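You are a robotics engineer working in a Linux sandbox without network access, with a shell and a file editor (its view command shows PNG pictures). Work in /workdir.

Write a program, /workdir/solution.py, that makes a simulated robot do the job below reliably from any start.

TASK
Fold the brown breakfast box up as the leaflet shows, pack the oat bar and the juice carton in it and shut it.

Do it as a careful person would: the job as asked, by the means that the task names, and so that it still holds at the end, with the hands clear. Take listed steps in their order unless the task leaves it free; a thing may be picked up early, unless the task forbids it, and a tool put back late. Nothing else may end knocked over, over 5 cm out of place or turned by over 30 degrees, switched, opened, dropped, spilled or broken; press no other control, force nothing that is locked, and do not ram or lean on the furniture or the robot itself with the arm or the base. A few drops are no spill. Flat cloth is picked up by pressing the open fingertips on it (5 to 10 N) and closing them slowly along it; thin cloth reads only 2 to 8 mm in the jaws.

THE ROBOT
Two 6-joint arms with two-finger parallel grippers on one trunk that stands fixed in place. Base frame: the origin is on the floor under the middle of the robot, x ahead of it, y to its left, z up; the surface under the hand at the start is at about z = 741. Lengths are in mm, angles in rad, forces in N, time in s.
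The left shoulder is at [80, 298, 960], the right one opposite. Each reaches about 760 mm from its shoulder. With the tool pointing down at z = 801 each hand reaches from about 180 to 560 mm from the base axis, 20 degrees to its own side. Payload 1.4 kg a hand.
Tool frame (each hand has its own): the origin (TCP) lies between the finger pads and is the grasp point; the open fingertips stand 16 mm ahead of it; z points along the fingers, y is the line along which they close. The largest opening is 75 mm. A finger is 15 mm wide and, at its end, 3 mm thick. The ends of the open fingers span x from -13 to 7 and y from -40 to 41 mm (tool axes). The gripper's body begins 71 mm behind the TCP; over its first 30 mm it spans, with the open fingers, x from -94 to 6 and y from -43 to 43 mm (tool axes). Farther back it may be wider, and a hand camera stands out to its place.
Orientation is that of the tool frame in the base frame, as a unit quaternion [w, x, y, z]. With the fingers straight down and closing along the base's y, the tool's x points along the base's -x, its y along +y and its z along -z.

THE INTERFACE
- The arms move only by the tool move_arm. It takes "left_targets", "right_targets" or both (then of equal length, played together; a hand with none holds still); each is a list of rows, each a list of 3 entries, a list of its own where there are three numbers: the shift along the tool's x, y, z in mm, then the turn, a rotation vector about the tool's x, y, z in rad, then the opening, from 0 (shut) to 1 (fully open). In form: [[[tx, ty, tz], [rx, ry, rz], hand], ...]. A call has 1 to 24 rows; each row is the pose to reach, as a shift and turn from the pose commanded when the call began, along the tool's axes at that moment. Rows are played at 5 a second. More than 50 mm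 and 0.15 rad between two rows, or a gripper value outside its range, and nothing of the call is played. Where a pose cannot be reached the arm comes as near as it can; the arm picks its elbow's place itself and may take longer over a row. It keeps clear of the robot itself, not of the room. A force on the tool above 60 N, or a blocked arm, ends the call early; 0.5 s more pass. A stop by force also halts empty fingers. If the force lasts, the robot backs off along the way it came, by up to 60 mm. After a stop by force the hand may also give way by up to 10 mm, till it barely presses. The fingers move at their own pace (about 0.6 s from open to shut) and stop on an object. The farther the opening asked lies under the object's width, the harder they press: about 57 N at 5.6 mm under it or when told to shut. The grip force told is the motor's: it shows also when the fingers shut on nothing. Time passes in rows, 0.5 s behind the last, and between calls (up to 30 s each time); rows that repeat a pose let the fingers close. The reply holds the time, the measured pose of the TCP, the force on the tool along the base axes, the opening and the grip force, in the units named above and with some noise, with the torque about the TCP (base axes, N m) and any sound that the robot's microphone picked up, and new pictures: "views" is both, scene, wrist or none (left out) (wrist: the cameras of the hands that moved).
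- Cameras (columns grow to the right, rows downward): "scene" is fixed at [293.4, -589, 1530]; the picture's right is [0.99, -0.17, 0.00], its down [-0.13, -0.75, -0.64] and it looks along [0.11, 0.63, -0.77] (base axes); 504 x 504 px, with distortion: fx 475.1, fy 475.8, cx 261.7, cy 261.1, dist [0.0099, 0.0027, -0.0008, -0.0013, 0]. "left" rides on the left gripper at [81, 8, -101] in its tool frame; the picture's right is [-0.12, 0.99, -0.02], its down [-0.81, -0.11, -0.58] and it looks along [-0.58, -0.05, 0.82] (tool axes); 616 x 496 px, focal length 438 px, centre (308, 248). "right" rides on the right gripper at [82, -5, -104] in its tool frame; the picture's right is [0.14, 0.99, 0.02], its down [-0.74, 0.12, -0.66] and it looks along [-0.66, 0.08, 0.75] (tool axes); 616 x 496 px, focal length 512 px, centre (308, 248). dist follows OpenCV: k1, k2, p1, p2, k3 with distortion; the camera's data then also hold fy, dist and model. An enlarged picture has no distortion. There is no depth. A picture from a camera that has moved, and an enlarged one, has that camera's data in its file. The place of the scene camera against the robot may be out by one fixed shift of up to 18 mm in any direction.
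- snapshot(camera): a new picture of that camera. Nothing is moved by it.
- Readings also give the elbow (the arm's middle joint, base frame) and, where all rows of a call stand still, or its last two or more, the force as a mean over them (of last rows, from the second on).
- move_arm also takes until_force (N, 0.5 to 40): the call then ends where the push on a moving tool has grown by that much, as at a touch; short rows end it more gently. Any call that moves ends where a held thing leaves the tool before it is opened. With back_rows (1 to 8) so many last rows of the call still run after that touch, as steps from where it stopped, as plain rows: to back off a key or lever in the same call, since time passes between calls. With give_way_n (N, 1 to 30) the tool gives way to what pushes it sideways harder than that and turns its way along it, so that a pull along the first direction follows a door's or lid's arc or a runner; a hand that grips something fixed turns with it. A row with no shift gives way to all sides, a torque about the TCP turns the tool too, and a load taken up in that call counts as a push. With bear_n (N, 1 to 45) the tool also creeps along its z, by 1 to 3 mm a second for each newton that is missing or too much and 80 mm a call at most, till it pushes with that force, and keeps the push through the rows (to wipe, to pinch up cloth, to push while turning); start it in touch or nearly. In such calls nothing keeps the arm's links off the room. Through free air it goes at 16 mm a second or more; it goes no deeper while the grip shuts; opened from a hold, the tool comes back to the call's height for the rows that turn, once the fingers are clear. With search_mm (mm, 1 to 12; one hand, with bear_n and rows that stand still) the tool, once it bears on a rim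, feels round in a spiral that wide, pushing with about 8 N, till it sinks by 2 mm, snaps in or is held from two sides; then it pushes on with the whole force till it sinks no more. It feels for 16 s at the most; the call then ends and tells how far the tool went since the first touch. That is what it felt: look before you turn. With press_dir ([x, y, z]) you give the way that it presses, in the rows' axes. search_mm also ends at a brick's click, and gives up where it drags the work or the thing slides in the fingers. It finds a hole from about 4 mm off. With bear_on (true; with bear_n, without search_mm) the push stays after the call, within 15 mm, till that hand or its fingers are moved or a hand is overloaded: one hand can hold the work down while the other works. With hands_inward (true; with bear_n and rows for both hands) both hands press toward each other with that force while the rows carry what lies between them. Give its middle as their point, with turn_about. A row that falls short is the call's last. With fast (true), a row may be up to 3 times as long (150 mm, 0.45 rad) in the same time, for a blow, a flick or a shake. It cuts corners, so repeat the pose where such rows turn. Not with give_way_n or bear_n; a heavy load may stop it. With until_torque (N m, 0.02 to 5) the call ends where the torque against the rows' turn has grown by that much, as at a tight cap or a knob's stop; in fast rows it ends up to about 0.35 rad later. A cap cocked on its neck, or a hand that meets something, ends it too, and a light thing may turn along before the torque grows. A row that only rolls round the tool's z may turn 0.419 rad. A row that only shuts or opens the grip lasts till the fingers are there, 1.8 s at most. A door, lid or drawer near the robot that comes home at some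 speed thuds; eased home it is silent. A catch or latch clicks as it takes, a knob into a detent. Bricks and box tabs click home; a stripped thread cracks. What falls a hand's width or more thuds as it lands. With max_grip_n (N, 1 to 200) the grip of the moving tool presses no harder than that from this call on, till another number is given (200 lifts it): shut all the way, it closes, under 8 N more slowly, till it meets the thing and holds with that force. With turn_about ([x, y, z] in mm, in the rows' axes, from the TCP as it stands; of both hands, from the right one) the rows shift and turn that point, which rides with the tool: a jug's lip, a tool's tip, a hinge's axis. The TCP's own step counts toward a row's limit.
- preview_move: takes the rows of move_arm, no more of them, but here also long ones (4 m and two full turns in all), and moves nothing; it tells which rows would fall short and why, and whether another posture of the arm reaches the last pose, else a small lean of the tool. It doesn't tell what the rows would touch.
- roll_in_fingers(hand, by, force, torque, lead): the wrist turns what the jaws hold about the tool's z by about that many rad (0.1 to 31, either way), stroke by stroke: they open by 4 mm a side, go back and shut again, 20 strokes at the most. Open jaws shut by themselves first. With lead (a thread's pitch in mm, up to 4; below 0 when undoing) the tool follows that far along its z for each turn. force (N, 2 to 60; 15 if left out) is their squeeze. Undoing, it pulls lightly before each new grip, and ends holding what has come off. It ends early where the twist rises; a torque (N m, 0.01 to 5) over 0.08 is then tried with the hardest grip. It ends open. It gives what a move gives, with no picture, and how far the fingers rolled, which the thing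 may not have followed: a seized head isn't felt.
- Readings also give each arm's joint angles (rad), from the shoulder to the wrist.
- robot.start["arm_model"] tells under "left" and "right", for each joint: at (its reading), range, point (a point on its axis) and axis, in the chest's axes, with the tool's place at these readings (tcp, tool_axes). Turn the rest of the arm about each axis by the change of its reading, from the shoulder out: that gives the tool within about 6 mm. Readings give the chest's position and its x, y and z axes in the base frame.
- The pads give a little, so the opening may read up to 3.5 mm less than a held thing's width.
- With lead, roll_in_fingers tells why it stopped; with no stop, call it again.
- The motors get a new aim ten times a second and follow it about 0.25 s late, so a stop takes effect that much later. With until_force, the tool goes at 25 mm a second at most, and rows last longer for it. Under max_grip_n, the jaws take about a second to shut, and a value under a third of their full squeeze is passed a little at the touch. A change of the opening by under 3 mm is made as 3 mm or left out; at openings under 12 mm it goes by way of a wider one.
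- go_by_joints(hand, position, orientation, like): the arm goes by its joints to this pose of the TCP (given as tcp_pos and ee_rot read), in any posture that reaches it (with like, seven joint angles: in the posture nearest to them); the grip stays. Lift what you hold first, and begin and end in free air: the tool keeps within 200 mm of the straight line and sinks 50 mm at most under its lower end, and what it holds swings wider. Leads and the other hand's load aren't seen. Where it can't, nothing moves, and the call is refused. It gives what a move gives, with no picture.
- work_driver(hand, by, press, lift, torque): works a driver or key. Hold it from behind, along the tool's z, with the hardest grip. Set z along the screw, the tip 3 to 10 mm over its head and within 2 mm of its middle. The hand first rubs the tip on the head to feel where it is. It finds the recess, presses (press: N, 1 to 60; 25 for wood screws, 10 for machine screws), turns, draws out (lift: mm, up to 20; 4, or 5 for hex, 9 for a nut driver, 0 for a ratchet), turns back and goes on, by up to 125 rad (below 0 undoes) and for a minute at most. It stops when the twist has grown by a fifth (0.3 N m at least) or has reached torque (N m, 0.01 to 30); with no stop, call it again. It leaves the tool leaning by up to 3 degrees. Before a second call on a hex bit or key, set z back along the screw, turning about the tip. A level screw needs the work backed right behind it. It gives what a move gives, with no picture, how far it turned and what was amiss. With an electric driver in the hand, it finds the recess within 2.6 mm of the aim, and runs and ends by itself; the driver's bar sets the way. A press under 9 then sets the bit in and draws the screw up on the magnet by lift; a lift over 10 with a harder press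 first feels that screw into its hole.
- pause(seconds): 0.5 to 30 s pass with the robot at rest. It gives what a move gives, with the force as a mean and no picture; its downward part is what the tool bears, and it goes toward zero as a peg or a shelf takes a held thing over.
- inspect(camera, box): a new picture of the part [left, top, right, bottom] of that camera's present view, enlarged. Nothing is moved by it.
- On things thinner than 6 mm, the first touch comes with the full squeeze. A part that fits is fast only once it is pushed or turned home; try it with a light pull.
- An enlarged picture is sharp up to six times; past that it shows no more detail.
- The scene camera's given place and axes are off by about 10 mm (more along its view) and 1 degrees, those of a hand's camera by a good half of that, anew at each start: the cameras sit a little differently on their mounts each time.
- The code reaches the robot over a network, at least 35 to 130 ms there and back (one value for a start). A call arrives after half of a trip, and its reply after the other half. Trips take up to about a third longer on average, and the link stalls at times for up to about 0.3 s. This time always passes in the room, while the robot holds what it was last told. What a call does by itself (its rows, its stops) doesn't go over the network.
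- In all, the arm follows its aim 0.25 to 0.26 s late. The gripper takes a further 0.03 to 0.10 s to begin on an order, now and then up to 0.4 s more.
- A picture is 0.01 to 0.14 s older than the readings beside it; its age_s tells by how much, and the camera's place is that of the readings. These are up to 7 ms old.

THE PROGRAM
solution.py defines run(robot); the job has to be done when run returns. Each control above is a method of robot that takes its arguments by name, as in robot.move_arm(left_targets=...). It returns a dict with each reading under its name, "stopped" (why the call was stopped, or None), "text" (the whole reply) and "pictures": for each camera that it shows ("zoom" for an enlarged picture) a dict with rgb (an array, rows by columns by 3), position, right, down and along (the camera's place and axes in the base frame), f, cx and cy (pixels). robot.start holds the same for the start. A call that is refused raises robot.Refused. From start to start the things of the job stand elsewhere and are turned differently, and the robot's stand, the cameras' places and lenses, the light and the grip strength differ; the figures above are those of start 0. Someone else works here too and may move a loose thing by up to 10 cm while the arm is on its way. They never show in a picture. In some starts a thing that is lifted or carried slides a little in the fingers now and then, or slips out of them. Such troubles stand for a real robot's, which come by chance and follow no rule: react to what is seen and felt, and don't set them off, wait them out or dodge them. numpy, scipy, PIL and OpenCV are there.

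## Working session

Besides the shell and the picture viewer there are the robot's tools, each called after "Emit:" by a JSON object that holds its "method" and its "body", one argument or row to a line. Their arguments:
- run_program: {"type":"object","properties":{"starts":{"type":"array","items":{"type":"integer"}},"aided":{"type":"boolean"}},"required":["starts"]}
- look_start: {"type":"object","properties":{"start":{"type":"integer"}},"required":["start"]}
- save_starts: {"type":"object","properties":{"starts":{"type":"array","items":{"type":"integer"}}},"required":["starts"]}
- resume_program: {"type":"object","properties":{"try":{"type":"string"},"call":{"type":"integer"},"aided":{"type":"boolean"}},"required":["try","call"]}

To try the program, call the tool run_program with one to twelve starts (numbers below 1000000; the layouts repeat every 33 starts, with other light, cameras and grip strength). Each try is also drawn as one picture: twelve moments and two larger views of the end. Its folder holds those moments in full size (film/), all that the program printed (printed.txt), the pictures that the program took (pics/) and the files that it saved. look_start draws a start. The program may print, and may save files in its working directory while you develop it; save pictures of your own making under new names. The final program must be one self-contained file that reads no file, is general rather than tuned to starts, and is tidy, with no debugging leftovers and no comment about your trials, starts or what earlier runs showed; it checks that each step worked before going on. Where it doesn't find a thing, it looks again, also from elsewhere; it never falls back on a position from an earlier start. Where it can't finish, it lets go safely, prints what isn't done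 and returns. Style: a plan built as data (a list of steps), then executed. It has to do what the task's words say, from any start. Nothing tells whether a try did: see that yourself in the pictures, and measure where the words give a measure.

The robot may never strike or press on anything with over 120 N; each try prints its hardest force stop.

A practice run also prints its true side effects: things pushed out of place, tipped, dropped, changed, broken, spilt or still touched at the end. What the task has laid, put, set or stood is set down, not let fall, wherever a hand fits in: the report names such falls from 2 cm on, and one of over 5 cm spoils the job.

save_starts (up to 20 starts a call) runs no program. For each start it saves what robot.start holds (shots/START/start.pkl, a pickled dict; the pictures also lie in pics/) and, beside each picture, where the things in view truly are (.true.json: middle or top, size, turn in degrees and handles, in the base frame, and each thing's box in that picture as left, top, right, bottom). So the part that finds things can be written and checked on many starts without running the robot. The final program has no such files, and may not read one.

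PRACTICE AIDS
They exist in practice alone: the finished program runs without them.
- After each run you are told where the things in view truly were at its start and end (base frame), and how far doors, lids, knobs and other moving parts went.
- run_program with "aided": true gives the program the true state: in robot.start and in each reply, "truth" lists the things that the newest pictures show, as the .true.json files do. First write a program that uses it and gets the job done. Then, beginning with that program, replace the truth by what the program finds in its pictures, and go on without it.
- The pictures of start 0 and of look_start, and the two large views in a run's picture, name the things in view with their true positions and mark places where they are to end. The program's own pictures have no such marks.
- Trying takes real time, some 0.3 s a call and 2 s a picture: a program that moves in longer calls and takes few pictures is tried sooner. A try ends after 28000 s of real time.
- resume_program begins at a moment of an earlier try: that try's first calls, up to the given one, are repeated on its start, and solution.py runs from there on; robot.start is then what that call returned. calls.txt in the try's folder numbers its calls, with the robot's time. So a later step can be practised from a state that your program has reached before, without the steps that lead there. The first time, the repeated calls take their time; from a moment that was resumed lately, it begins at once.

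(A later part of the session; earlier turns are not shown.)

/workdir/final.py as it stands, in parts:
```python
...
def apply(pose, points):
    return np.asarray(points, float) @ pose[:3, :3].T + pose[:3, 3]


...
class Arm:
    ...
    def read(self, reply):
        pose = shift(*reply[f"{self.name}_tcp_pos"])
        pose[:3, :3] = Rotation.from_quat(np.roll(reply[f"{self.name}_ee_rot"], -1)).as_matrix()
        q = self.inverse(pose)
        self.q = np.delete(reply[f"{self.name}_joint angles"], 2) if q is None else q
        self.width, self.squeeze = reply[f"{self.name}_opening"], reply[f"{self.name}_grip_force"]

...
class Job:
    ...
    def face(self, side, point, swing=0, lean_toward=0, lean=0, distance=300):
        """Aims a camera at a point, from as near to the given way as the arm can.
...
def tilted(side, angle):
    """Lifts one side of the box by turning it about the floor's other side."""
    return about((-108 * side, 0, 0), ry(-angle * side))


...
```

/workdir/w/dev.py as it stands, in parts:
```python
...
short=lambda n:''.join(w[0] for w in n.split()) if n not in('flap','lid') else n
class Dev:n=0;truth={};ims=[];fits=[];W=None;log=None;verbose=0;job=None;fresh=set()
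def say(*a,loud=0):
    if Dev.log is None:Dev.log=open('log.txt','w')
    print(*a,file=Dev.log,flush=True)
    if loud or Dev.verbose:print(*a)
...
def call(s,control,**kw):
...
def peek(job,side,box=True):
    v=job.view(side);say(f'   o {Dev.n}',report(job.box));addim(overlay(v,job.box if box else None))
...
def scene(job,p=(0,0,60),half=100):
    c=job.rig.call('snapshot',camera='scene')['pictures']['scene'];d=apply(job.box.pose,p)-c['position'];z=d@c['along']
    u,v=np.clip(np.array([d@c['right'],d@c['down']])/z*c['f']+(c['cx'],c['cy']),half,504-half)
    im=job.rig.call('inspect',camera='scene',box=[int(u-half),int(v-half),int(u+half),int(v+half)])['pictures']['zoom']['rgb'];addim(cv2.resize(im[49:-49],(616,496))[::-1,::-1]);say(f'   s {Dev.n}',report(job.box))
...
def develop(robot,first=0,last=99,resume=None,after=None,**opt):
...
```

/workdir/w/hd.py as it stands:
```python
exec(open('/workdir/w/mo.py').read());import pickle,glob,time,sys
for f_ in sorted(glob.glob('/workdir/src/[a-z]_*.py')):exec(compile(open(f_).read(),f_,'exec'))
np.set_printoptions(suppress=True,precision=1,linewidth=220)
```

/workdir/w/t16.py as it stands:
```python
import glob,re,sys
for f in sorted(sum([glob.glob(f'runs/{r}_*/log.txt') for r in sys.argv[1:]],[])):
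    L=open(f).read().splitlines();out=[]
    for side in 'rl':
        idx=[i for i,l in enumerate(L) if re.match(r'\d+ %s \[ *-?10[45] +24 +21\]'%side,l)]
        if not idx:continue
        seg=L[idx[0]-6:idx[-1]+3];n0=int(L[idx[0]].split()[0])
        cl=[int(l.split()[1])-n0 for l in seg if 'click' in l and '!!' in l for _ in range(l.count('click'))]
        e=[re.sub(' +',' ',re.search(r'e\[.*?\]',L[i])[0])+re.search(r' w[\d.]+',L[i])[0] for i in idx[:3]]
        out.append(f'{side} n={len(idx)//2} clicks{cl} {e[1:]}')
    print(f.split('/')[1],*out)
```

Emit:
{"method": "resume_program", "body": {
  "try": "134_start48",
  "call": 322,
  "aided": true
}}

```text
start 48: the program ran to its end; ended at 849 s after 23 calls; force stops 0; side effects: togo back is still touched; togo left back ear is still touched; picture: runs/135_start48/film.png
truly, at the start (base frame, mm): brown breakfast box middle [437.0, 48.0, 746.0], turned -135.0 degrees; oat bar middle [627.0, 366.0, 754.0], turned 53.0 degrees; brown breakfast box inside top [440.0, 45.0, 747.0], turned -135.0 degrees; juice carton middle [343.0, -207.0, 761.0], turned 122.0 degrees; brown breakfast box right wall top middle [308.0, -79.0, 746.0], turned to 0.0 degrees (shut 90.0, open 0.0); brown breakfast box right outer wall middle [335.0, -53.0, 746.0], turned to 0.0 degrees (shut 90.0, open 0.0); brown breakfast box right inner wall middle [282.0, -105.0, 746.0], turned to 0.0 degrees (shut 90.0, open 0.0); brown breakfast box right back ear middle [411.0, -118.0, 746.0], turned to 0.0 degrees (shut 90.0, open 0.0); brown breakfast box right front ear middle [271.0, 24.0, 746.0], turned to -0.0 degrees (shut 90.0, open 0.0); brown breakfast box right lid wing middle [491.0, -182.0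, 746.0], turned to 0.0 degrees (shut 90.0, open 0.0); brown breakfast box back wall middle [508.0, -25.0, 746.0], turned to -0.0 degrees (shut 90.0, open 0.0); brown breakfast box front wall middle [367.0, 119.0, 746.0], turned to 0.0 degrees (shut 90.0, open 0.0); brown breakfast box lid middle [578.0, -95.0, 746.0], turned to 0.0 degrees (shut 90.0, open 0.0); brown breakfast box left outer wall middle [539.0, 148.0, 746.0], turned to 0.0 degrees (shut 90.0, open 0.0); brown breakfast box left back ear middle [603.0, 71.0, 746.0], turned to 0.0 degrees (shut 90.0, open 0.0); brown breakfast box tuck flap middle [645.0, -164.0, 746.0], turned to -0.0 degrees (shut 90.0, open 0.0)
truly, at the end (base frame, mm): brown breakfast box middle [481.0, 2.0, 749.0], turned -84.0 degrees; brown breakfast box inside top [485.0, 3.0, 750.0], turned -84.0 degrees; juice carton middle [587.0, -326.0, 761.0], turned 87.0 degrees; brown breakfast box left back ear middle [531.0, 143.0, 785.0], turned to -1.0 degrees (shut 90.0, open 0.0); brown breakfast box left lid wing middle [524.0, 128.0, 886.0], turned to 0.0 degrees (shut 90.0, open 0.0); brown breakfast box left outer wall middle [466.0, 144.0, 752.0], turned to 0.6 degrees (shut 90.0, open 0.0); brown breakfast box back wall middle [545.0, 8.0, 783.0], turned to 93.9 degrees (shut 90.0, open 0.0); brown breakfast box left wall top middle [462.0, 182.0, 753.0], turned to -0.0 degrees (shut 90.0, open 0.0); brown breakfast box right lid wing middle [550.0, -117.0, 881.0], turned to 0.0 degrees (shut 90.0, open 0.0); brown breakfast box lid middle [537.0, 6.0, 882.0], turned to 0.8 degrees (shut 90.0, open 0.0); brown breakfast box left inner wall middle [458.0, 219.0, 754.0], turned to 0.1 degrees (shut 90.0, open 0.0); brown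 breakfast box right front ear middle [396.0, -142.0, 747.0], turned to 1.3 degrees (shut 90.0, open 0.0); brown breakfast box right outer wall middle [496.0, -140.0, 746.0], turned to 0.5 degrees (shut 90.0, open 0.0); brown breakfast box right back ear middle [548.0, -125.0, 779.0], turned to 21.9 degrees (shut 90.0, open 0.0); brown breakfast box right wall top middle [500.0, -178.0, 746.0], turned to 0.9 degrees (shut 90.0, open 0.0); brown breakfast box left front ear middle [368.0, 126.0, 753.0], turned to 1.3 degrees (shut 90.0, open 0.0)
truly, parts that move: brown breakfast box right wall top turns from 90 (shut) to 0 (open) degrees: 0 at the start, -0.2 to 0.9 on the way, 0.9 at the end; brown breakfast box right outer wall turns from 90 (shut) to 0 (open) degrees: 0 at the start, -0.4 to 0.7 on the way, 0.5 at the end; brown breakfast box right inner wall turns from 90 (shut) to 0 (open) degrees: 0 at the start, 0 to 0.3 on the way, 0.3 at the end; brown breakfast box right back ear turns from 90 (shut) to 0 (open) degrees: 0 at the start, 0 to 45.3 on the way, 21.9 at the end; brown breakfast box right front ear turns from 90 (shut) to 0 (open) degrees: -0 at the start, -0 to 1.3 on the way, 1.3 at the end; brown breakfast box right lid wing turns from 90 (shut) to 0 (open) degrees: 0 at the start, 0 to 0 on the way, 0 at the end; brown breakfast box back wall turns from 90 (shut) to 0 (open) degrees: -0 at the start, -0.1 to 93.9 on the way, 93.9 at the end; brown breakfast box front wall turns from 90 (shut) to 0 (open) degrees: 0 at the start, -0.1 to 0 on the way, -0.1 at the end
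done 36s
```

```bash
cd /workdir && w/lg
```

```text
135_start48
== 322: end
start tilt 0 bw=90.2/z36 liw=0.0/z2 low=0.4/z2 rfe=0.0/z2 riw=0.0/z2 row=0.1/z2
326 l [-100 71 72] e[-4.2 5.3 -1.2] f[0.3 -0.6 0.1] w2.4
far tilt 6 bw=88.0/z52 liw=0.1/z8 low=-1.1/z10 rfe=0.1/z4 riw=0.0/z10 row=-0.4/z10
 s 331 ERR [11.1 -17.7 -8.4] -1.5 t6
332 l [-94 71 57] e[-5.5 4.7 1.8] f[1.2 -0.5 -3.2] w2.6
back tilt 1 bw=93.5/z38 liw=0.1/z6 low=-1.0/z6 rfe=1.3/z2 row=0.7/z2
336 l [-102 71 59] e[-3.2 3.3 1.9] f[0.4 0.4 0.5] w2.4
near tilt 5 bw=93.5/z52 liw=2.3/z2 low=1.1/z4 rfe=1.3/z30 riw=0.3/z38 row=0.5/z30
 s 341 ERR [7.8 -14.4 -14.4] -1.0 t5
342 l [-94 71 57] e[-4.5 4.7 2.2] f[1. -0.3 -3.2] w2.4
back tilt 1 bw=93.9/z38 liw=0.1/z10 low=0.6/z8 rfe=1.3/z2 row=0.5/z2
== 345: end2
done 36s
```

```bash
cd /workdir && cat >> w/dev.py <<'E'
def show(job,tag='',names=('bw','fw','low','liw','row','riw','rfe','lfe')):
    for s in NAMES:job.rig.call('snapshot',camera=NAMES[s])
    job.rig.call('snapshot',camera='scene')
    T=Dev.truth
    say(tag,'tilt',T.get('',{}).get('tilt'),*[f"{short(k)}={t.get('now')}/z{t['centre'][2]-job.level+Dev.W[2,3]:.0f}" for k,t in sorted(T.items()) if short(k) in names])
def after_each(see,lo=1,hi=99):
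    def f(job):
        tog=Job.together;c=[0]
        def g(s,*a,**k):
            tog(s,*a,**k);c[0]+=1
            if lo<=c[0]<=hi:see(s)
        Job.together=g
    return f
E
cat > solution.py <<'E'
exec(open('/workdir/w/dev.py').read())
TRIES=1
def see(job):show(job);scene(job,(100,-60,30),60);peek(job,1,False)
def run(robot):develop(robot,first=7,last=8,resume=('134_start48',322),before=after_each(see,1,3))
E
```

```text
(no output)
```

Emit:
{"method": "resume_program", "body": {
  "try": "134_start48",
  "call": 322,
  "aided": true
}}

```text
start 48: the program ran to its end; ended at 850 s after 22 calls; force stops 0; side effects: togo back is still touched; togo left back ear is still touched; picture: runs/136_start48/film.png
truly, at the start (base frame, mm): brown breakfast box middle [437.0, 48.0, 746.0], turned -135.0 degrees; oat bar middle [627.0, 366.0, 754.0], turned 53.0 degrees; brown breakfast box inside top [440.0, 45.0, 747.0], turned -135.0 degrees; juice carton middle [343.0, -207.0, 761.0], turned 122.0 degrees; brown breakfast box right wall top middle [308.0, -79.0, 746.0], turned to 0.0 degrees (shut 90.0, open 0.0); brown breakfast box right outer wall middle [335.0, -53.0, 746.0], turned to 0.0 degrees (shut 90.0, open 0.0); brown breakfast box right inner wall middle [282.0, -105.0, 746.0], turned to 0.0 degrees (shut 90.0, open 0.0); brown breakfast box right back ear middle [411.0, -118.0, 746.0], turned to 0.0 degrees (shut 90.0, open 0.0); brown breakfast box right front ear middle [271.0, 24.0, 746.0], turned to -0.0 degrees (shut 90.0, open 0.0); brown breakfast box right lid wing middle [491.0, -182.0, 746.0], turned to 0.0 degrees (shut 90.0, open 0.0); brown breakfast box back wall middle [508.0, -25.0, 746.0], turned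 to -0.0 degrees (shut 90.0, open 0.0); brown breakfast box front wall middle [367.0, 119.0, 746.0], turned to 0.0 degrees (shut 90.0, open 0.0); brown breakfast box lid middle [578.0, -95.0, 746.0], turned to 0.0 degrees (shut 90.0, open 0.0); brown breakfast box left outer wall middle [539.0, 148.0, 746.0], turned to 0.0 degrees (shut 90.0, open 0.0); brown breakfast box left back ear middle [603.0, 71.0, 746.0], turned to 0.0 degrees (shut 90.0, open 0.0); brown breakfast box tuck flap middle [645.0, -164.0, 746.0], turned to -0.0 degrees (shut 90.0, open 0.0)
truly, at the end (base frame, mm): brown breakfast box middle [485.0, 2.0, 749.0], turned -83.0 degrees; oat bar middle [583.0, 348.0, 754.0], turned 5.0 degrees; brown breakfast box inside top [489.0, 2.0, 751.0], turned -83.0 degrees; juice carton middle [587.0, -326.0, 761.0], turned 87.0 degrees; brown breakfast box left back ear middle [533.0, 143.0, 786.0], turned to -1.0 degrees (shut 90.0, open 0.0); brown breakfast box right front ear middle [401.0, -144.0, 747.0], turned to 0.9 degrees (shut 90.0, open 0.0); brown breakfast box left lid wing middle [526.0, 127.0, 887.0], turned to 0.0 degrees (shut 90.0, open 0.0); brown breakfast box left outer wall middle [468.0, 144.0, 752.0], turned to -1.5 degrees (shut 90.0, open 0.0); brown breakfast box back wall middle [548.0, 9.0, 784.0], turned to 94.0 degrees (shut 90.0, open 0.0); brown breakfast box left wall top middle [464.0, 182.0, 752.0], turned to 0.5 degrees (shut 90.0, open 0.0); brown breakfast box lid middle [540.0, 5.0, 883.0], turned to 1.5 degrees (shut 90.0, open 0.0); brown breakfast box front wall middle [384.0, -10.0, 750.0], turned to 0.8 degrees (shut 90.0, open 0.0); brown breakfast box right outer wall middle [501.0, -140.0, 746.0], turned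 to 0.5 degrees (shut 90.0, open 0.0); brown breakfast box left inner wall middle [459.0, 219.0, 752.0], turned to 0.6 degrees (shut 90.0, open 0.0); brown breakfast box right wall top middle [505.0, -178.0, 746.0], turned to 1.3 degrees (shut 90.0, open 0.0); brown breakfast box right inner wall middle [510.0, -215.0, 746.0], turned to 0.1 degrees (shut 90.0, open 0.0)
truly, parts that move: brown breakfast box right wall top turns from 90 (shut) to 0 (open) degrees: 0 at the start, 0 to 1.4 on the way, 1.3 at the end; brown breakfast box right outer wall turns from 90 (shut) to 0 (open) degrees: 0 at the start, 0 to 0.5 on the way, 0.5 at the end; brown breakfast box right inner wall turns from 90 (shut) to 0 (open) degrees: 0 at the start, 0 to 0.1 on the way, 0.1 at the end; brown breakfast box right back ear turns from 90 (shut) to 0 (open) degrees: 0 at the start, 0 to 22.1 on the way, 22.1 at the end; brown breakfast box right front ear turns from 90 (shut) to 0 (open) degrees: -0 at the start, -0 to 0.9 on the way, 0.9 at the end; brown breakfast box right lid wing turns from 90 (shut) to 0 (open) degrees: 0 at the start, 0 to 0 on the way, 0 at the end; brown breakfast box back wall turns from 90 (shut) to 0 (open) degrees: -0 at the start, -0 to 94 on the way, 94 at the end; brown breakfast box front wall turns from 90 (shut) to 0 (open) degrees: 0 at the start, 0 to 0.8 on the way, 0.8 at the end
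Could not raise the front wall (attempt 1): the right hand does not hold the card.
TROUBLE 344 could not raise the front wall ['carry_out:45']
```

```bash
cd /workdir && w/lg
```

```text
136_start48
== 322: 7 raise the front wall
324 l [-102 71 59] e[-2.2 2.5 1.8] f[0.2 0.6 0.5] w2.6 | r [169 -102 41] e[-1. -8.2 -5.8] f[-0.1 1.2 1. ] w49.9
 tilt 0 bw=92.8/z38 fw=0.8/z4 lfe=1.1/z4 liw=0.8/z2 low=-1.4/z2 rfe=0.9/z4 riw=0.1/z4 row=0.4/z4
 s 329 ERR [6.7 -15.7 -1.4] -2.6
 o 330 ERR [6.7 -15.7 -1.4] -2.6
331 r [117 -102 48] e[0.3 -2.1 -0.9] f[1. -0.7 1.6] w0.0
 tilt 0 bw=92.7/z38 fw=0.8/z4 lfe=1.1/z4 liw=0.9/z2 low=-1.4/z2 rfe=0.9/z4 riw=0.1/z4 row=0.4/z4
 s 336 ERR [6.7 -15.7 -1.4] -2.6
 o 337 ERR [6.7 -15.7 -1.4] -2.6
338 l [-94 71 57] e[-5.7 7. 9.3] f[1.8 -0.6 -4.6] w2.6 | r [119 -102 19] e[-0.4 -3.4 -0.1] f[0.2 0.4 0.3] w0.0
 tilt 1 bw=94.0/z40 fw=0.8/z6 liw=0.6/z8 low=-1.5/z8 rfe=0.9/z2 riw=0.1/z2 row=0.5/z2
 s 343 ERR [5.5 -18.4 -2.4] -1.6 t1
 o 344 ERR [5.5 -18.4 -2.4] -1.6 t1
RETRY 344 the right hand does not hold the card ['raise_front_wall:108', 'check_pinch:66']
TROUBLE 344 could not raise the front wall ['carry_out:45']
```

View /workdir/w/m.png

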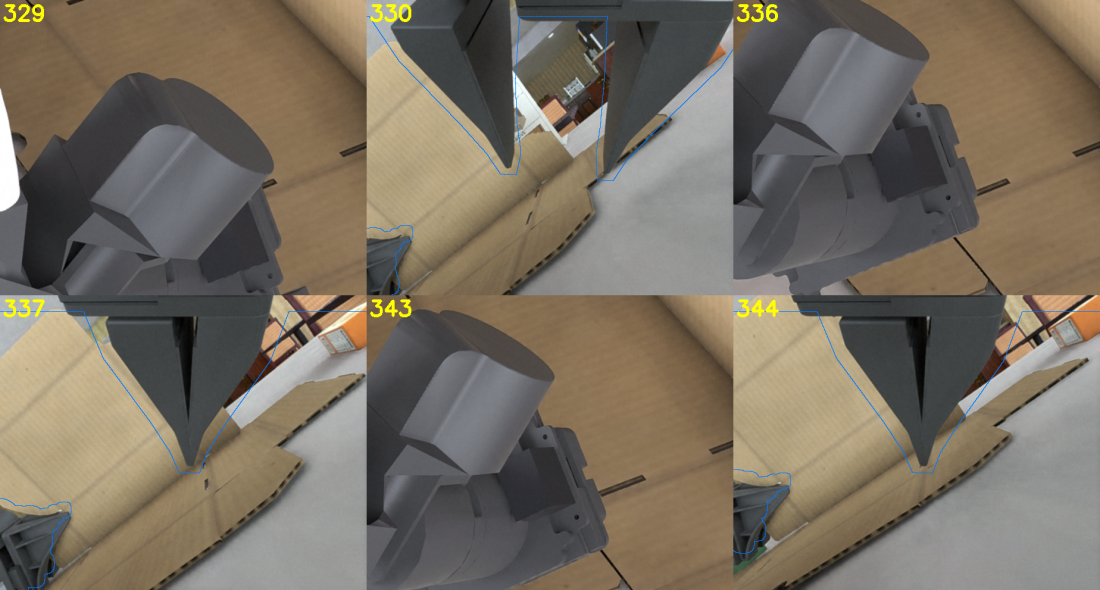

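```bash
cd /workdir && cat > solution.py <<'E'
exec(open('/workdir/w/dev.py').read())
TRIES=1
def test(job):
    a=job.arms[-1];Dev.joints=1
    held=inv(job.box.pose)@a.goal
    peek(job,-1,False);scene(job,(-100,60,60),40)
    job.face(1,apply(job.box.pose,(-90,66,60)),0,0,45,260);peek(job,1,False)
    for t in(2,4,6,8,10,12,14,17):
        job.go(-1,tilted(1,t)@held,dwell=2);show(job,f'{t} g{a.squeeze} w{a.width}')
    peek(job,-1,False);scene(job,(-100,60,60),40);peek(job,1,False)
def run(robot):develop(robot,first=7,last=7,resume=('134_start48',322),after=test)
E
for s in 38 44 45 46 47 50 52 66 67 72 73; do RUN=134_start$s w/lg '== .*: 7 ' '== .*: 8 ' | sed -n '3p;5p'; done
```

```text
187 l [-101 67 59] e[0.1 1.4 5. ] f[0.7 1.1 -0.2] w2.4 | r [169 -102 41] e[-1.9 -9.6 -6.1] f[-0.1 1.3 0.3] w50.0
189 l [-93 67 57] e[-0.1 1.4 0.1] f[0. -0.5 -2.9] w2.4 | r [119 -102 19] e[-0.7 -3.1 -1.1] f[-1.3 2. -2.4] w2.0
202 l [-102 65 59] e[-0.7 1.3 6.4] f[1. 1.5 -0.3] w2.4 | r [169 -102 41] e[-0.5 -9.6 -6.3] f[-1.4 2.4 -0.8] w50.0
204 l [-94 65 58] e[-1.8 0.8 3. ] f[0.5 -0.6 -3.1] w2.4 | r [119 -102 19] e[-1.8 -3.3 0.8] f[-1.2 2.1 -2.6] w2.0
191 l [-99 69 59] e[0.9 -0.4 2.6] f[0. 0.3 0.1] w2.2 | r [169 -103 41] e[-0.8 -8. -5.2] f[0.1 0.8 1.1] w50.0
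193 l [-91 69 57] e[1.9 -1.7 -2.7] f[-0.1 0.7 -2. ] w2.2 | r [119 -103 19] e[-0.2 -4.1 -3. ] f[-0.5 0.8 -0.9] w2.0
223 l [-97 65 60] e[-0.2 1.6 7.9] f[1.1 2.1 -0.5] w2.4 | r [169 -102 41] e[0.6 -7. -6.9] f[-0.3 0.9 0.6] w50.0
225 l [-89 65 57] e[1.1 0.6 2.1] f[-0.4 -0.1 -2.9] w2.4 | r [119 -102 19] e[-0.1 -4. -1.2] f[-1.5 1.8 -2. ] w2.1
183 l [-101 68 59] e[0.1 -0. 6.3] f[0.9 1.4 -0.4] w2.3 | r [169 -102 41] e[0.4 -8.1 -4.6] f[-1.9 2.8 -1.2] w49.8
185 l [-93 68 57] e[1.1 0.8 1.3] f[-0.1 -0.3 -3.2] w2.3 | r [119 -102 19] e[-0.9 -3. -2.5] f[0. 0.5 -0.5] w2.0
189 l [-103 68 58] e[-0. -0.7 4.7] f[0.9 1.9 -0.1] w2.4 | r [169 -102 41] e[-1.1 -8.5 -4.3] f[-0.6 1.8 0. ] w49.9
191 l [-95 68 57] e[0.6 -1.9 1.5] f[0.3 1.1 -2.6] w2.4 | r [119 -102 19] e[-0.6 -2.9 -0.1] f[-0.6 1.1 -1.1] w2.2
209 l [-99 67 58] e[0.5 0.4 4.9] f[0.3 1. 0. ] w2.4 | r [169 -102 41] e[-0.4 -8.4 -6.6] f[-0.8 1.5 -0.2] w49.7
211 l [-91 67 56] e[0. -0.9 -0.9] f[0. -0.2 -2.7] w2.4 | r [119 -102 19] e[0.1 -3.7 -1. ] f[-1.7 2.3 -2.5] w2.2
233 l [-101 68 57] e[-1. -0.7 4.2] f[0.8 1.2 -0.3] w2.5 | r [169 -102 41] e[-1.3 -8.5 -6.4] f[-0.3 1.5 0.2] w50.1
235 l [-93 68 56] e[-2.4 2.1 1.2] f[0.4 -0.8 -3.3] w2.5 | r [119 -102 19] e[-1. -1.7 0.8] f[-1. 1.7 -2.3] w2.2
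221 l [-99 67 59] e[-0.1 -0.7 6.5] f[0.1 0.1 -0.9] w2.2 | r [169 -102 41] e[-2. -7.8 -4.7] f[1.6 -0.4 2.8] w49.6
223 l [-91 67 57] e[2.4 -3.1 -0. ] f[-1. -0.2 -2.7] w2.2 | r [119 -102 19] e[-1.7 -6.9 -3.2] f[0.5 0.5 0.4] w2.2
205 l [-100 71 58] e[-2.2 -0.3 1.2] f[0.7 1.2 0.7] w2.3 | r [169 -103 40] e[-2.6 -9. -5.5] f[1.1 0.2 1.7] w49.9
207 l [-92 71 56] e[-0.8 -0. -0.9] f[0.2 0.6 -2.4] w2.3 | r [119 -103 19] e[-1.2 -3.4 -1.9] f[0.3 0.3 0. ] w2.1
242 l [-97 67 59] e[0. 0.9 2.3] f[0.4 0.2 -0.1] w2.5 | r [169 -102 41] e[-0. -8. -6.2] f[-0.8 1.7 -0.2] w50.1
244 l [-89 67 57] e[0.4 -0.1 -1.6] f[-0.2 -0.5 -2.2] w2.5 | r [119 -102 19] e[0.1 -5.3 -3. ] f[-0.4 1. -0.4] w2.2
```

Emit:
{"method": "resume_program", "body": {
  "try": "134_start48",
  "call": 322,
  "aided": true
}}

```text
start 48: the program ran to its end; ended at 855 s after 41 calls; force stops 0; side effects: togo back is still touched; togo left back ear is still touched; togo left inner is still touched; picture: runs/137_start48/film.png
truly, at the start (base frame, mm): brown breakfast box middle [437.0, 48.0, 746.0], turned -135.0 degrees; oat bar middle [627.0, 366.0, 754.0], turned 53.0 degrees; brown breakfast box inside top [440.0, 45.0, 747.0], turned -135.0 degrees; juice carton middle [343.0, -207.0, 761.0], turned 122.0 degrees; brown breakfast box right wall top middle [308.0, -79.0, 746.0], turned to 0.0 degrees (shut 90.0, open 0.0); brown breakfast box right outer wall middle [335.0, -53.0, 746.0], turned to 0.0 degrees (shut 90.0, open 0.0); brown breakfast box right inner wall middle [282.0, -105.0, 746.0], turned to 0.0 degrees (shut 90.0, open 0.0); brown breakfast box right back ear middle [411.0, -118.0, 746.0], turned to 0.0 degrees (shut 90.0, open 0.0); brown breakfast box right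 front ear middle [271.0, 24.0, 746.0], turned to -0.0 degrees (shut 90.0, open 0.0); brown breakfast box right lid wing middle [491.0, -182.0, 746.0], turned to 0.0 degrees (shut 90.0, open 0.0); brown breakfast box back wall middle [508.0, -25.0, 746.0], turned to -0.0 degrees (shut 90.0, open 0.0); brown breakfast box front wall middle [367.0, 119.0, 746.0], turned to 0.0 degrees (shut 90.0, open 0.0); brown breakfast box lid middle [578.0, -95.0, 746.0], turned to 0.0 degrees (shut 90.0, open 0.0); brown breakfast box left outer wall middle [539.0, 148.0, 746.0], turned to 0.0 degrees (shut 90.0, open 0.0); brown breakfast box left back ear middle [603.0, 71.0, 746.0], turned to 0.0 degrees (shut 90.0, open 0.0); brown breakfast box tuck flap middle [645.0, -164.0, 746.0], turned to -0.0 degrees (shut 90.0, open 0.0)
truly, at the end (base frame, mm): brown breakfast box middle [479.0, 11.0, 797.0], turned -84.0 degrees; oat bar middle [583.0, 348.0, 754.0], turned 5.0 degrees; brown breakfast box inside top [483.0, 12.0, 799.0], turned -84.0 degrees; juice carton middle [587.0, -326.0, 761.0], turned 87.0 degrees; brown breakfast box left back ear middle [530.0, 156.0, 794.0], turned to -0.8 degrees (shut 90.0, open 0.0); brown breakfast box left lid wing middle [524.0, 171.0, 896.0], turned to 0.0 degrees (shut 90.0, open 0.0); brown breakfast box left outer wall middle [465.0, 148.0, 758.0], turned to -3.5 degrees (shut 90.0, open 0.0); brown breakfast box front wall middle [379.0, 1.0, 798.0], turned to 1.3 degrees (shut 90.0, open 0.0); brown breakfast box back wall middle [543.0, 27.0, 831.0], turned to 91.9 degrees (shut 90.0, open 0.0); brown breakfast box lid middle [537.0, 52.0, 926.0], turned to 0.8 degrees (shut 90.0, open 0.0); brown breakfast box left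 wall top middle [461.0, 184.0, 747.0], turned to 8.1 degrees (shut 90.0, open 0.0); brown breakfast box left inner wall middle [457.0, 221.0, 746.0], turned to 10.5 degrees (shut 90.0, open 0.0); brown breakfast box right back ear middle [546.0, -102.0, 863.0], turned to 22.0 degrees (shut 90.0, open 0.0); brown breakfast box right outer wall middle [494.0, -126.0, 834.0], turned to 0.2 degrees (shut 90.0, open 0.0); brown breakfast box right lid wing middle [549.0, -66.0, 959.0], turned to 0.0 degrees (shut 90.0, open 0.0); brown breakfast box right front ear middle [394.0, -129.0, 833.0], turned to 0.2 degrees (shut 90.0, open 0.0)
truly, parts that move: brown breakfast box right wall top turns from 90 (shut) to 0 (open) degrees: 0 at the start, 0 to 0 on the way, -0 at the end; brown breakfast box right outer wall turns from 90 (shut) to 0 (open) degrees: 0 at the start, 0 to 0.2 on the way, 0.2 at the end; brown breakfast box right inner wall turns from 90 (shut) to 0 (open) degrees: 0 at the start, 0 to 0 on the way, 0 at the end; brown breakfast box right back ear turns from 90 (shut) to 0 (open) degrees: 0 at the start, 0 to 22.1 on the way, 22 at the end; brown breakfast box right front ear turns from 90 (shut) to 0 (open) degrees: -0 at the start, -0 to 0.2 on the way, 0.2 at the end; brown breakfast box right lid wing turns from 90 (shut) to 0 (open) degrees: 0 at the start, 0 to 0 on the way, 0 at the end; brown breakfast box back wall turns from 90 (shut) to 0 (open) degrees: -0 at the start, -0 to 93.7 on the way, 91.9 at the end; brown breakfast box front wall turns from 90 (shut) to 0 (open) degrees: 0 at the start, 0 to 1.5 on the way, 1.3 at the end
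done 60s
```

```bash
cd /workdir && w/lg
```

```text
137_start48
== 322: end
 o 323 ERR [0.7 -1.3 0.6] 0.1
 s 325 ERR [0.7 -1.3 0.6] 0.1
 o 327 ERR [0.7 -1.5 0.6] 0.1
328 l [-96 71 58] e[-1.6 -2.2 -1.7] f[0.4 1.7 0.3] w2.4 rot[-1.6 0. 0.3]
 q[0.1 1.1 1.5 0.4 0.6 1.9] lack[3. -2. -2. -18. 2. -7.] lead[-11. 29. 9. -69. -17. -3.] m[-1. 1. 1. -1. -1. 1.]

2 g51.2 w2.4 tilt 2 bw=90.8/z42 fw=1.1/z6 lfe=1.9/z2 liw=0.0/z2 low=2.1/z2
332 l [-98 71 58] e[-4.5 3.4 -0.9] f[0.8 0.2 -0. ] w2.4 rot[0.1 -0. 0.7]
 q[0. 1.1 1.5 0.3 0.5 1.9] lack[10. -3. -1. 11. -1. -6.] lead[-4. 28. 11. -40. -21. -3.] m[-1. 1. 1. -1. -1. 1.]

4 g50.6 w2.4 tilt 2 bw=92.1/z40 fw=1.5/z2 lfe=1.1/z2 liw=0.0/z4 low=0.1/z4
336 l [-100 71 59] e[-3.5 3.4 0.1] f[0.2 -0.1 0.5] w2.4 rot[0.4 0.4 0.8]
 q[0. 1.1 1.5 0.3 0.5 1.9] lack[7. 5. -5. 13. -10. -7.] lead[-7. 35. 6. -38. -30. -3.] m[-1. 1. 1. -1. -1. 1.]

6 g51.9 w2.4 tilt 2 bw=92.7/z44 fw=1.3/z8 lfe=1.1/z4 liw=1.2/z2 low=-0.4/z4
340 l [-102 71 59] e[-3.3 3.3 1.7] f[-0.1 -0.5 0.7] w2.4 rot[0.6 0.5 0.9]
 q[0. 1.1 1.5 0.2 0.5 1.9] lack[6. 12. -12. 19. -12. -11.] lead[-7. 42. -1. -32. -32. -7.] m[-1. 1. 1. -1. -1. 1.]

8 g50.8 w2.4 tilt 4 bw=93.7/z50 fw=1.3/z16 lfe=1.1/z8 liw=2.7/z2 low=-1.2/z4
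344 l [-104 71 59] e[-3.9 2.7 5.7] f[0.8 0.4 0. ] w2.4 rot[0.3 -0.2 0.6]
 q[0. 1.1 1.5 0.2 0.4 1.9] lack[9. 15. -10. 7. 1. -8.] lead[-5. 46. 2. -45. -19. -4.] m[-1. 1. 1. -1. -1. 1.]

10 g51.4 w2.4 tilt 6 bw=93.4/z58 fw=1.3/z24 lfe=1.1/z10 liw=4.4/z2 low=-1.6/z6
348 l [-106 71 59] e[-4.6 4. 10.1] f[0.5 -1. -0.9] w2.4 rot[-0.5 -1.1 0.8]
 q[0. 1.1 1.5 0.1 0.4 2. ] lack[11. 19. -10. 14. 16. -31.] lead[-3. 49. 1. -38. -3. -27.] m[-1. 1. 1. -1. -1. 1.]

12 g50.8 w2.4 tilt 9 bw=92.4/z68 fw=1.3/z34 liw=6.3/z2 low=-2.0/z8 row=0.2/z56
352 l [-108 71 59] e[-5. 3.8 13.5] f[1.1 -0.3 -1.2] w2.4 rot[-0.8 -1.5 0.5]
 q[0. 1.1 1.5 0.1 0.3 2. ] lack[12. 21. -5. -2. 27. -28.] lead[-2. 52. 6. -54. 7. -24.] m[-1. 1. 1. -1. -1. 1.]

14 g51.1 w2.4 tilt 11 bw=92.3/z74 fw=1.3/z42 liw=7.8/z2 low=-2.5/z10 row=0.2/z68
356 l [-111 71 59] e[-5.9 3.4 19.5] f[1.3 -0.5 -2.1] w2.4 rot[-1.3 -2.4 -0.2]
 q[0. 1.1 1.5 0. 0.3 2. ] lack[14. 28. 0. -26. 47. -46.] lead[-0. 58. 11. -78. 27. -42.] m[-1. 1. 1. -1. -1. 1.]

17 g51.4 w2.4 tilt 15 bw=91.9/z86 fw=1.3/z54 liw=10.5/z2 low=-3.5/z14 rfe=0.2/z88 row=0.2/z90
 o 360 ERR [15.4 -13.9 -50.4] -1.0 t15 low=0(-4) lwt=0(8) liw=0(10)
 s 362 ERR [15.4 -13.9 -50.4] -1.0 t15 low=0(-4) lwt=0(8) liw=0(10)
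 o 363 ERR [15.4 -13.9 -50.4] -1.0 t15 low=0(-4) lwt=0(8) liw=0(10)
== 363: end2
done 60s
```

View /workdir/w/m.png

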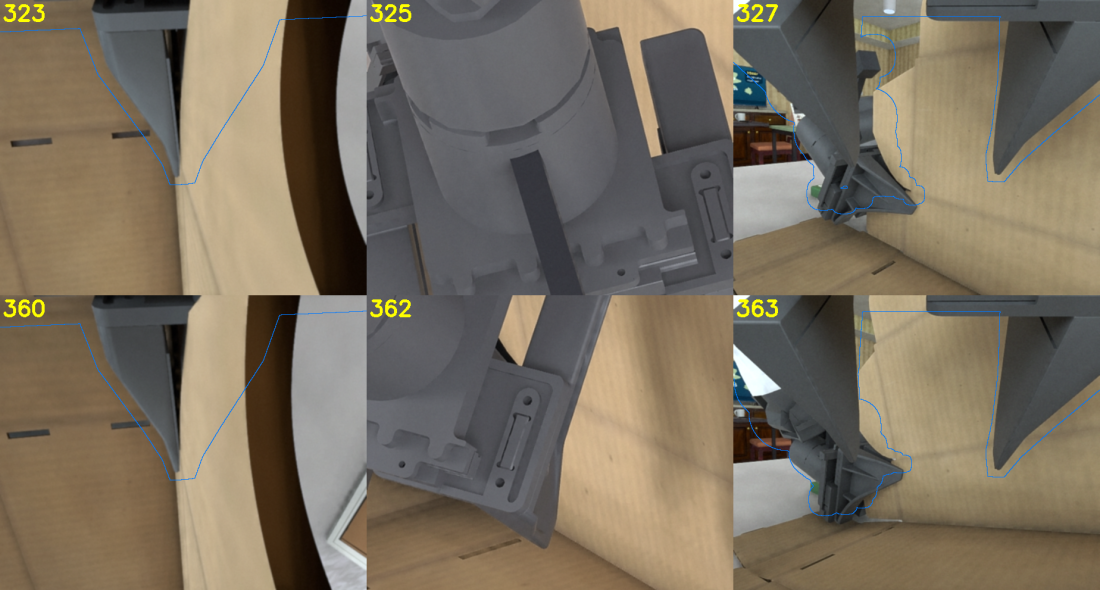

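```bash
cd /workdir && RUN=134_start66 w/lg '== .*: 6 ' '== .*: 7 ' | cut -c1-140; RUN=134_start52 w/lg '== .*: 18 ' '== .*: 19 ' | cut -c1-140 | head -34
```

```text
134_start66
== 159: 6 raise the back wall
 # 163 0.97/512 moved [-0.5 -0.8 0.3] -0.1 ERR [-0.1 -0.8 0.3] 0.0
166 l [-40 15 3] e[-1.9 -3.9 1.8] f[0.6 0.7 -5.2] w74.8
167 l [-40 15 3] e[0.1 -3.2 1.2] f[-1. -0.4 -18.6] w74.5
170 r [142 96 4] e[0.5 -1.6 1.1] f[-6. 0.1 -0.7] w50.4 g3.3
171 r [152 96 74] e[0.1 1.2 -0.8] f[-0. -0.1 0.4] w50.1
 # 173 0.99/223 moved [0.1 -0.2 0. ] 0.1 ERR [-0. -1. 0.4] 0.2 rbe=22(22)
176 r [116 103 13] e[5.2 -1.4 4.1] f[-1.9 0.5 -1. ] w2.2
177 l [-40 15 43] e[5.5 6.8 5.9] f[-0.3 -0.7 -0.9] w74.8
179 r [116 66 40] e[-6.9 -13.3 -2. ] f[-1. 4.2 -3.2] w2.2
180 r [116 66 40] e[-3.5 -0.6 3.5] f[0.2 0.8 -1.3] w2.2
 # 184 0.86/319 moved [-3.8 -5. 1.2] 3.1 ERR [0.1 0. -0.8] 0.1 t1 bw=67(66) rbe=45(48)
RETRY 186 the left arm cannot reach [421. 88. 798.] ['raise_back_wall:79', 'go:47', 'together:51']
187 r [121 63 40] e[-0.8 -1.8 -2.2] f[0.4 -0.1 0.6] w16.2
188 r [415 -173 813] e[1.9 0.1 0.6] f[-1.1 -1. 1.1] w16.2
189 l [-161 104 92] e[-0.7 -3.9 -1.7] f[0.6 0.6 -0.3] w53.8
190 l [423 210 865] e[2.6 1.6 -0.1] f[-1.3 -0.4 0.4] w53.8
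 # 201 0.94/744 moved [2.9 -42.3 -0.4] -13.3 ERR [-0.6 -0.8 0.5] -0.0 bw=30(31) rbe=23(24)
 # 205 0.93/443 moved [0.1 0.2 0.2] -0.0 ERR [-0.5 -0.6 0.7] -0.1
207 l [-40 15 3] e[-2.1 -1.8 1.3] f[0.4 0.2 -4.2] w74.8
209 r [116 103 13] e[2.9 -3.3 1.4] f[-1.6 -0. -1.7] w2.2
210 l [-40 15 43] e[4.4 5.3 5.2] f[0. -0.4 -1.3] w74.8
212 r [116 66 40] e[-0.6 -7.9 -4.9] f[-1.3 2.5 -1.3] w2.2
213 r [116 66 40] e[-2.6 -3. -0.7] f[-0.4 1.4 -1.8] w2.2
 # 217 0.86/296 moved [-9.7 3.4 2. ] -1.1 ERR [-0.3 -0. -0. ] 0.1 t2 bw=69(68) rbe=45(44)
220 l [-93 87 54] e[-0.5 -7.7 -1. ] f[2.1 3.3 -0.8] w39.8
221 l [-93 87 54] e[0.9 -2.6 -1.3] f[-0.7 0.1 0.1] w2.5
222 r [125 66 36] e[-1.5 -3.4 -0.7] f[-1.1 2. -2.2] w25.2
223 r [412 -183 815] e[2.1 -0.2 0.5] f[-1. -0.6 0.5] w25.2
224 l [-93 63 58] e[-0.7 -6.7 -0.9] f[1. 1.2 -0. ] w2.5 | r [260 0 120] e[1.1 1.4 0.7] f[-0.3 0.1 -0.4] w25.2
225 l [-93 63 58] e[1.2 -1.8 1.4] f[-0.4 -0.1 -0.4] w2.5
226 l [-93 63 58] e[0.7 -2. 0.2] f[-0. 0.7 -1.8] w2.5
 # 230 0.91/374 moved [1.4 -3.7 2.2] 0.5 ERR [0.4 -1.3 0.2] -0.1 t1 bw=92(91) rbe=24(24)
== 230: 7 raise the front wall
134_start52
== 380: 18 pack the juice carton
382 l [-105 -5 35] e[-6. -1. -1.5] f[0.6 0.1 0.3] w30.2
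383 l [-105 -5 35] e[-0.6 -0.2 -1.4] f[-0.3 -0.5 1.3] w8.6
384 r [105 -8 34] e[-1.5 -0. 0.2] f[0.4 0.6 -1.2] w29.8
385 r [439 -211 849] e[1.9 1.7 0.8] f[-0.8 -0.4 1.1] w29.8
389 l [-105 -5 35] e[-0.4 -1.5 -1.5] f[0.1 -0.3 0.6] w21.6
392 l [-105 -5 35] e[-0.1 -0.1 0.5] f[-0. 0.4 -0.6] w8.9
393 l [-105 -5 35] e[-0. 0. 0.7] f[-0.1 0.8 -3.2] w8.9
 # 397 0.81/576 moved [0.7 -1.8 0.3] -0.5 ERR [1.1 0. 0.3] -0.4 bw=89(90)
 i 401 juice carton 0.6 [583.5 -334.7] -3 [79.3 46.2 31.2] ERR [0.9 0.8 -0.9] 0 true size [47.0, 81.0, 32.0]
RETRY 403 the juice carton was not taken ['pack:55']
404 r [332 289 57] e[0.7 -1.3 -2.3] f[-0.1 0. 0.3] w74.9
405 r [545 -332 860] e[1.9 -0.2 1.4] f[-0.4 0. 0.2] w74.9
406 l [-106 -4 36] e[-0.3 0.1 -0.1] f[0. 0.1 -1.1] w8.6
 # 411 0.81/592 moved [-0.4 -0.4 0. ] -0.3 ERR [0.8 0.3 -0.6] -0.3
413 l [-105 -5 35] e[-0.4 1.1 0.6] f[0. -0. -0.2] w21.6
415 l [-105 -5 35] e[-0.1 -0.2 0.2] f[0. -0. -0.1] w8.6
416 l [-105 -5 35] e[-0.1 -0.1 0.5] f[0. -0.2 -1.9] w8.6
 # 420 0.83/566 moved [0.2 -1.6 0.3] -0.5 ERR [0.7 -0. 0.3] -0.4
 i 424 juice carton 0.9 [534.7 -296.9] -5 [79.7 46.4 30.9] ERR [0.8 1.3 -1. ] -1 true size [47.0, 81.0, 32.0]
427 r [-1 0 17] e[-2. -0.2 -1.1] f[0.2 0.1 0.2] w70.1
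430 r [313 244 16] e[3.3 -4.6 -3. ] f[-0.2 0. 1.6] w46.3 g6.3
431 r [313 244 16] e[3.3 -4.6 -3. ] f[-0.2 0. 1.6] w46.3 g6.7
432 r [584 -335 780] e[3.6 -1.7 1.2] f[-0.4 0.3 1.1] w46.3 g6.5
433 r [584 -335 762] e[-5.7 -0.3 -2.9] f[0.1 0.1 1.8] w46.3 g6.2
434 r [326 306 16] e[1.6 -1.9 -2.8] f[0.1 -0.4 1.9] w74.9
435 r [572 -334 810] e[1. -0.7 1.8] f[-0.4 0.1 0.6] w74.9
 i 439 juice carton 0.5 [586.6 -336.1] -3 [79.6 46.3 31.3] ERR [2. 0.4 -0.9] 0 true size [47.0, 81.0, 32.0]
442 r [-1 0 18] e[-1.8 0.2 -1.4] f[0.3 -0.1 -0.2] w70.1
445 r [326 307 17] e[2. -3.6 -1.3] f[-0.4 0.5 -0.4] w46.3 g6.3
446 r [326 307 17] e[2.1 -3.6 -2.1] f[-0.3 0.4 -0.1] w46.3 g6.1
449 r [37 -16 40] e[3.4 -1.3 -2.3] f[-0.6 0.1 1. ] w46.3 g6.3
452 r [37 -16 23] e[5.8 -1.5 -4.5] f[-0.3 0. 1.1] w46.3 g6.4
```

```bash
cd /workdir && RUN=134_start50 w/lg '== .*: 18 ' '== .*: 19 ' | tail -12 | cut -c1-140; RUN=134_start50 w/lg '== .*: 22 ' | cut -c1-140|tail -16;  RUN=134_start72 w/lg '== .*: 23 ' | cut -c1-140; RUN=134_start73 w/lg '== .*: 23 ' | cut -c1-140; python w/t16.py 134
```

```text
412 r [37 -16 40] e[2.1 -1.9 0.1] f[-0.4 0.3 0.9] w50.4 g6.9
415 r [37 -16 23] e[3.7 -1.6 -4.2] f[-0.3 0.2 0.6] w50.4 g7.2
416 r [37 -16 23] e[1.2 -0.5 -4. ] f[0.3 0. 1.5] w59.4
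417 r [410 42 854] e[1.7 1.6 1.1] f[0.1 0.2 -1.3] w59.4
 # 422 0.84/410 moved [-1. 0.8 0.3] 0.4 ERR [0.6 -0.4 1.1] 0.3
 in 422 j 191 [32. -42.] [76. 6.]
 in 422 o 256 [-92. 26.] [24. 62.]
 in 422 j 37 [32. -26.] [40. -10.]
 in 422 o 0
 in 422 j 0
 in 422 o 0
== 422: 19 fold the tuck flap
501 r [10 -26 112] e[-0.5 7. 1.6] f[-0.6 1.2 -4.6] w44.0 g3.0 | l [10 82 50] e[2.2 -3.7 5.4] f[-0. -1.3 -3.5] w0.0
502 r [10 -30 101] e[0.3 6.3 2.3] f[-0.2 -1.3 -3.9] w44.2 g3.1 | l [10 82 50] e[0.7 -2. 2. ] f[-0.2 -0.3 -2.6] w0.0
503 r [10 -33 90] e[0.5 4.6 3.7] f[0.3 -2.6 -3.8] w44.2 g4.7 | l [10 82 50] e[0.1 -1.2 -0.4] f[-0.3 -0.2 -2.1] w0.0
504 r [10 -34 88] e[0.4 4.9 4.2] f[0.3 -3.4 -3.4] w44.2 g4.4 | l [10 82 50] e[0.1 -1. -0.8] f[-0.4 -0.1 -1.6] w0.0
505 r [10 -39 88] e[0.5 3.5 3.6] f[-0.8 -3.3 -5. ] w50.8 g5.0 | l [10 82 50] e[-2.3 1.9 -4.3] f[-0.9 -0. -0.1] w0.0
506 r [10 -48 87] e[1. -3.1 -3.9] f[-0.1 -3.1 -3. ] w66.0 g1.5 | l [10 82 50] e[-2.5 2.2 -4.1] f[-1.3 -0.8 0.9] w0.0
507 r [10 -56 78] e[1.8 -2.1 -3. ] f[0.1 -3. -2.8] w75.0 | l [10 82 50] e[-2.1 2. -4. ] f[-1.6 -1.4 1.8] w0.0
508 r [10 -56 68] e[2. -0.8 5.7] f[-0.7 -2.5 -5.7] w75.0 | l [10 82 50] e[-2.4 2.1 -3.4] f[-1.7 -1.8 2.5] w0.0
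509 r [10 -56 128] e[-1.6 2.3 1.2] f[0.3 -0.3 -0.1] w75.0 | l [-42 91 79] e[-1.5 1.6 2.7] f[0.4 -0.2 -0.6] w0.0
 # 517 0.97/1451 moved [2.3 -13.5 0.9] 1.5 ERR [-0.2 -1.1 0.8] 0.5 lid=84(88) flap=88 rw=88(89) lw=88(89)
== 517: 23 press the lid shut
520 r [0 -49 70] e[2.6 -1.5 5.5] f[-0.6 0.5 -12.7] w59.8
522 r [0 -52 130] e[-5.5 4.7 9.6] f[0.7 -0.6 -0.8] w60.1
 # 530 0.97/1496 moved [-0.1 -0.4 0.2] -0.1 ERR [-0.3 -1.5 1.1] 0.4 lid=84(88)
== 530: end
done 2148s
134_start72
== 543: 23 press the lid shut
546 r [0 -50 69] e[3.9 -5.8 3.2] f[-0.2 0.4 -10.9] w59.8
548 r [0 -53 129] e[-6.9 7.5 8.7] f[0.1 0.1 -3.6] w60.0
 # 556 0.96/1365 moved [-0.2 0.1 0.4] -0.0 ERR [0.3 -1. 1.1] -0.0 lid=84(89) flap=92
== 556: end
done 2156s
134_start73
== 553: 23 press the lid shut
556 r [0 -50 69] e[4.5 -3.8 1.3] f[-0.5 0.3 -11. ] w59.9
558 r [0 -53 129] e[-5.4 8.2 8. ] f[0.5 -0.9 -1.3] w59.9
 # 566 0.96/1409 moved [-1.2 1. 0.1] -0.2 ERR [-0.1 -1.7 1.1] 0.2 lid=84(91)
== 566: end
done 2160s
134_start38 r n=2 clicks[2, 2] ['e[ 0.4 -1.3 -0.9] w9.2', 'e[-0.1 -1.7 -1.8] w13.9'] l n=2 clicks[2, 2] ['e[ 2.1 -0.2 1. ] w9.2', 'e[ 3.2 0. -0.2] w13.9']
134_start44 r n=4 clicks[6, 6] ['e[ 1.5 -0.6 -3.2] w9.2', 'e[ 1.3 -0.8 -3.7] w13.9'] l n=3 clicks[4, 4] ['e[ 2.2 -0.7 2. ] w8.7', 'e[ 2.7 -0.2 2.3] w13.4']
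134_start45 r n=2 clicks[2, 2] ['e[-0.3 1.1 2.3] w8.8', 'e[-1.8 1.2 0.8] w13.5'] l n=2 clicks[2, 2] ['e[-0.3 0.5 0.7] w8.8', 'e[ 1.2 0.6 -0.6] w13.8']
134_start46 r n=5 clicks[8, 8] ['e[ 1.4 -2.7 -0.2] w8.8', 'e[ 0.2 -2.6 -0.4] w13.6'] l n=2 clicks[2, 2] ['e[ 0.7 -3.5 -0. ] w8.8', 'e[ 1.9 -3.1 -1.2] w13.6']
134_start47 r n=2 clicks[2, 2] ['e[-1.4 -0.4 -1.1] w8.6', 'e[-1.7 -1.2 -2. ] w13.5'] l n=2 clicks[2, 2] ['e[ 3.6 -1.1 -1.1] w8.9', 'e[ 4.2 -1.6 -2.5] w13.5']
134_start48
134_start50 r n=6 clicks[10, 10] ['e[ 3.4 -3.8 -3. ] w10.1', 'e[ 2.8 -3.5 -2.7] w14.1'] l n=2 clicks[2, 2] ['e[ 1.4 -2.6 -0.4] w8.8', 'e[ 2.1 -2.8 -1.4] w13.6']
134_start52 r n=5 clicks[8, 8] ['e[ 0.4 -2. -3.1] w8.9', 'e[-0.3 -2. -3.1] w13.9'] l n=2 clicks[1, 1] ['e[ 1. -0.1 2.5] w9.1', 'e[1.8 0.2 2.3] w14.2']
134_start66 r n=2 clicks[2, 2] ['e[ 0.2 -0.4 2.7] w8.7', 'e[-1.3 -0.3 1.8] w13.7'] l n=2 clicks[2, 2] ['e[ 2.2 -1.9 -2.9] w9.0', 'e[ 1.3 -2.4 -3.9] w14.0']
134_start67 r n=6 clicks[10, 10] ['e[-0.4 -2.5 -2.1] w9.2', 'e[-0.7 -2.1 -2. ] w14.1'] l n=2 clicks[0, 0] ['e[-0.1 2.1 2.6] w8.9', 'e[0.6 2.2 2.5] w14.1']
134_start72 r n=2 clicks[2, 2] ['e[ 1.9 -1.2 -3.7] w9.0', 'e[ 0.7 -1.8 -4.8] w13.8'] l n=2 clicks[0, 0] ['e[ 2.8 -1. -1.6] w9.0', 'e[ 2.9 -0.4 -1.5] w13.8']
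134_start73 r n=3 clicks[4, 4] ['e[ 2.8 -1.1 -0.7] w8.7', 'e[ 1.9 -1. -0.7] w13.7'] l n=4 clicks[6, 6] ['e[-3.8 -0.5 2. ] w8.7', 'e[-2.5 -0.5 2.3] w13.7']
```

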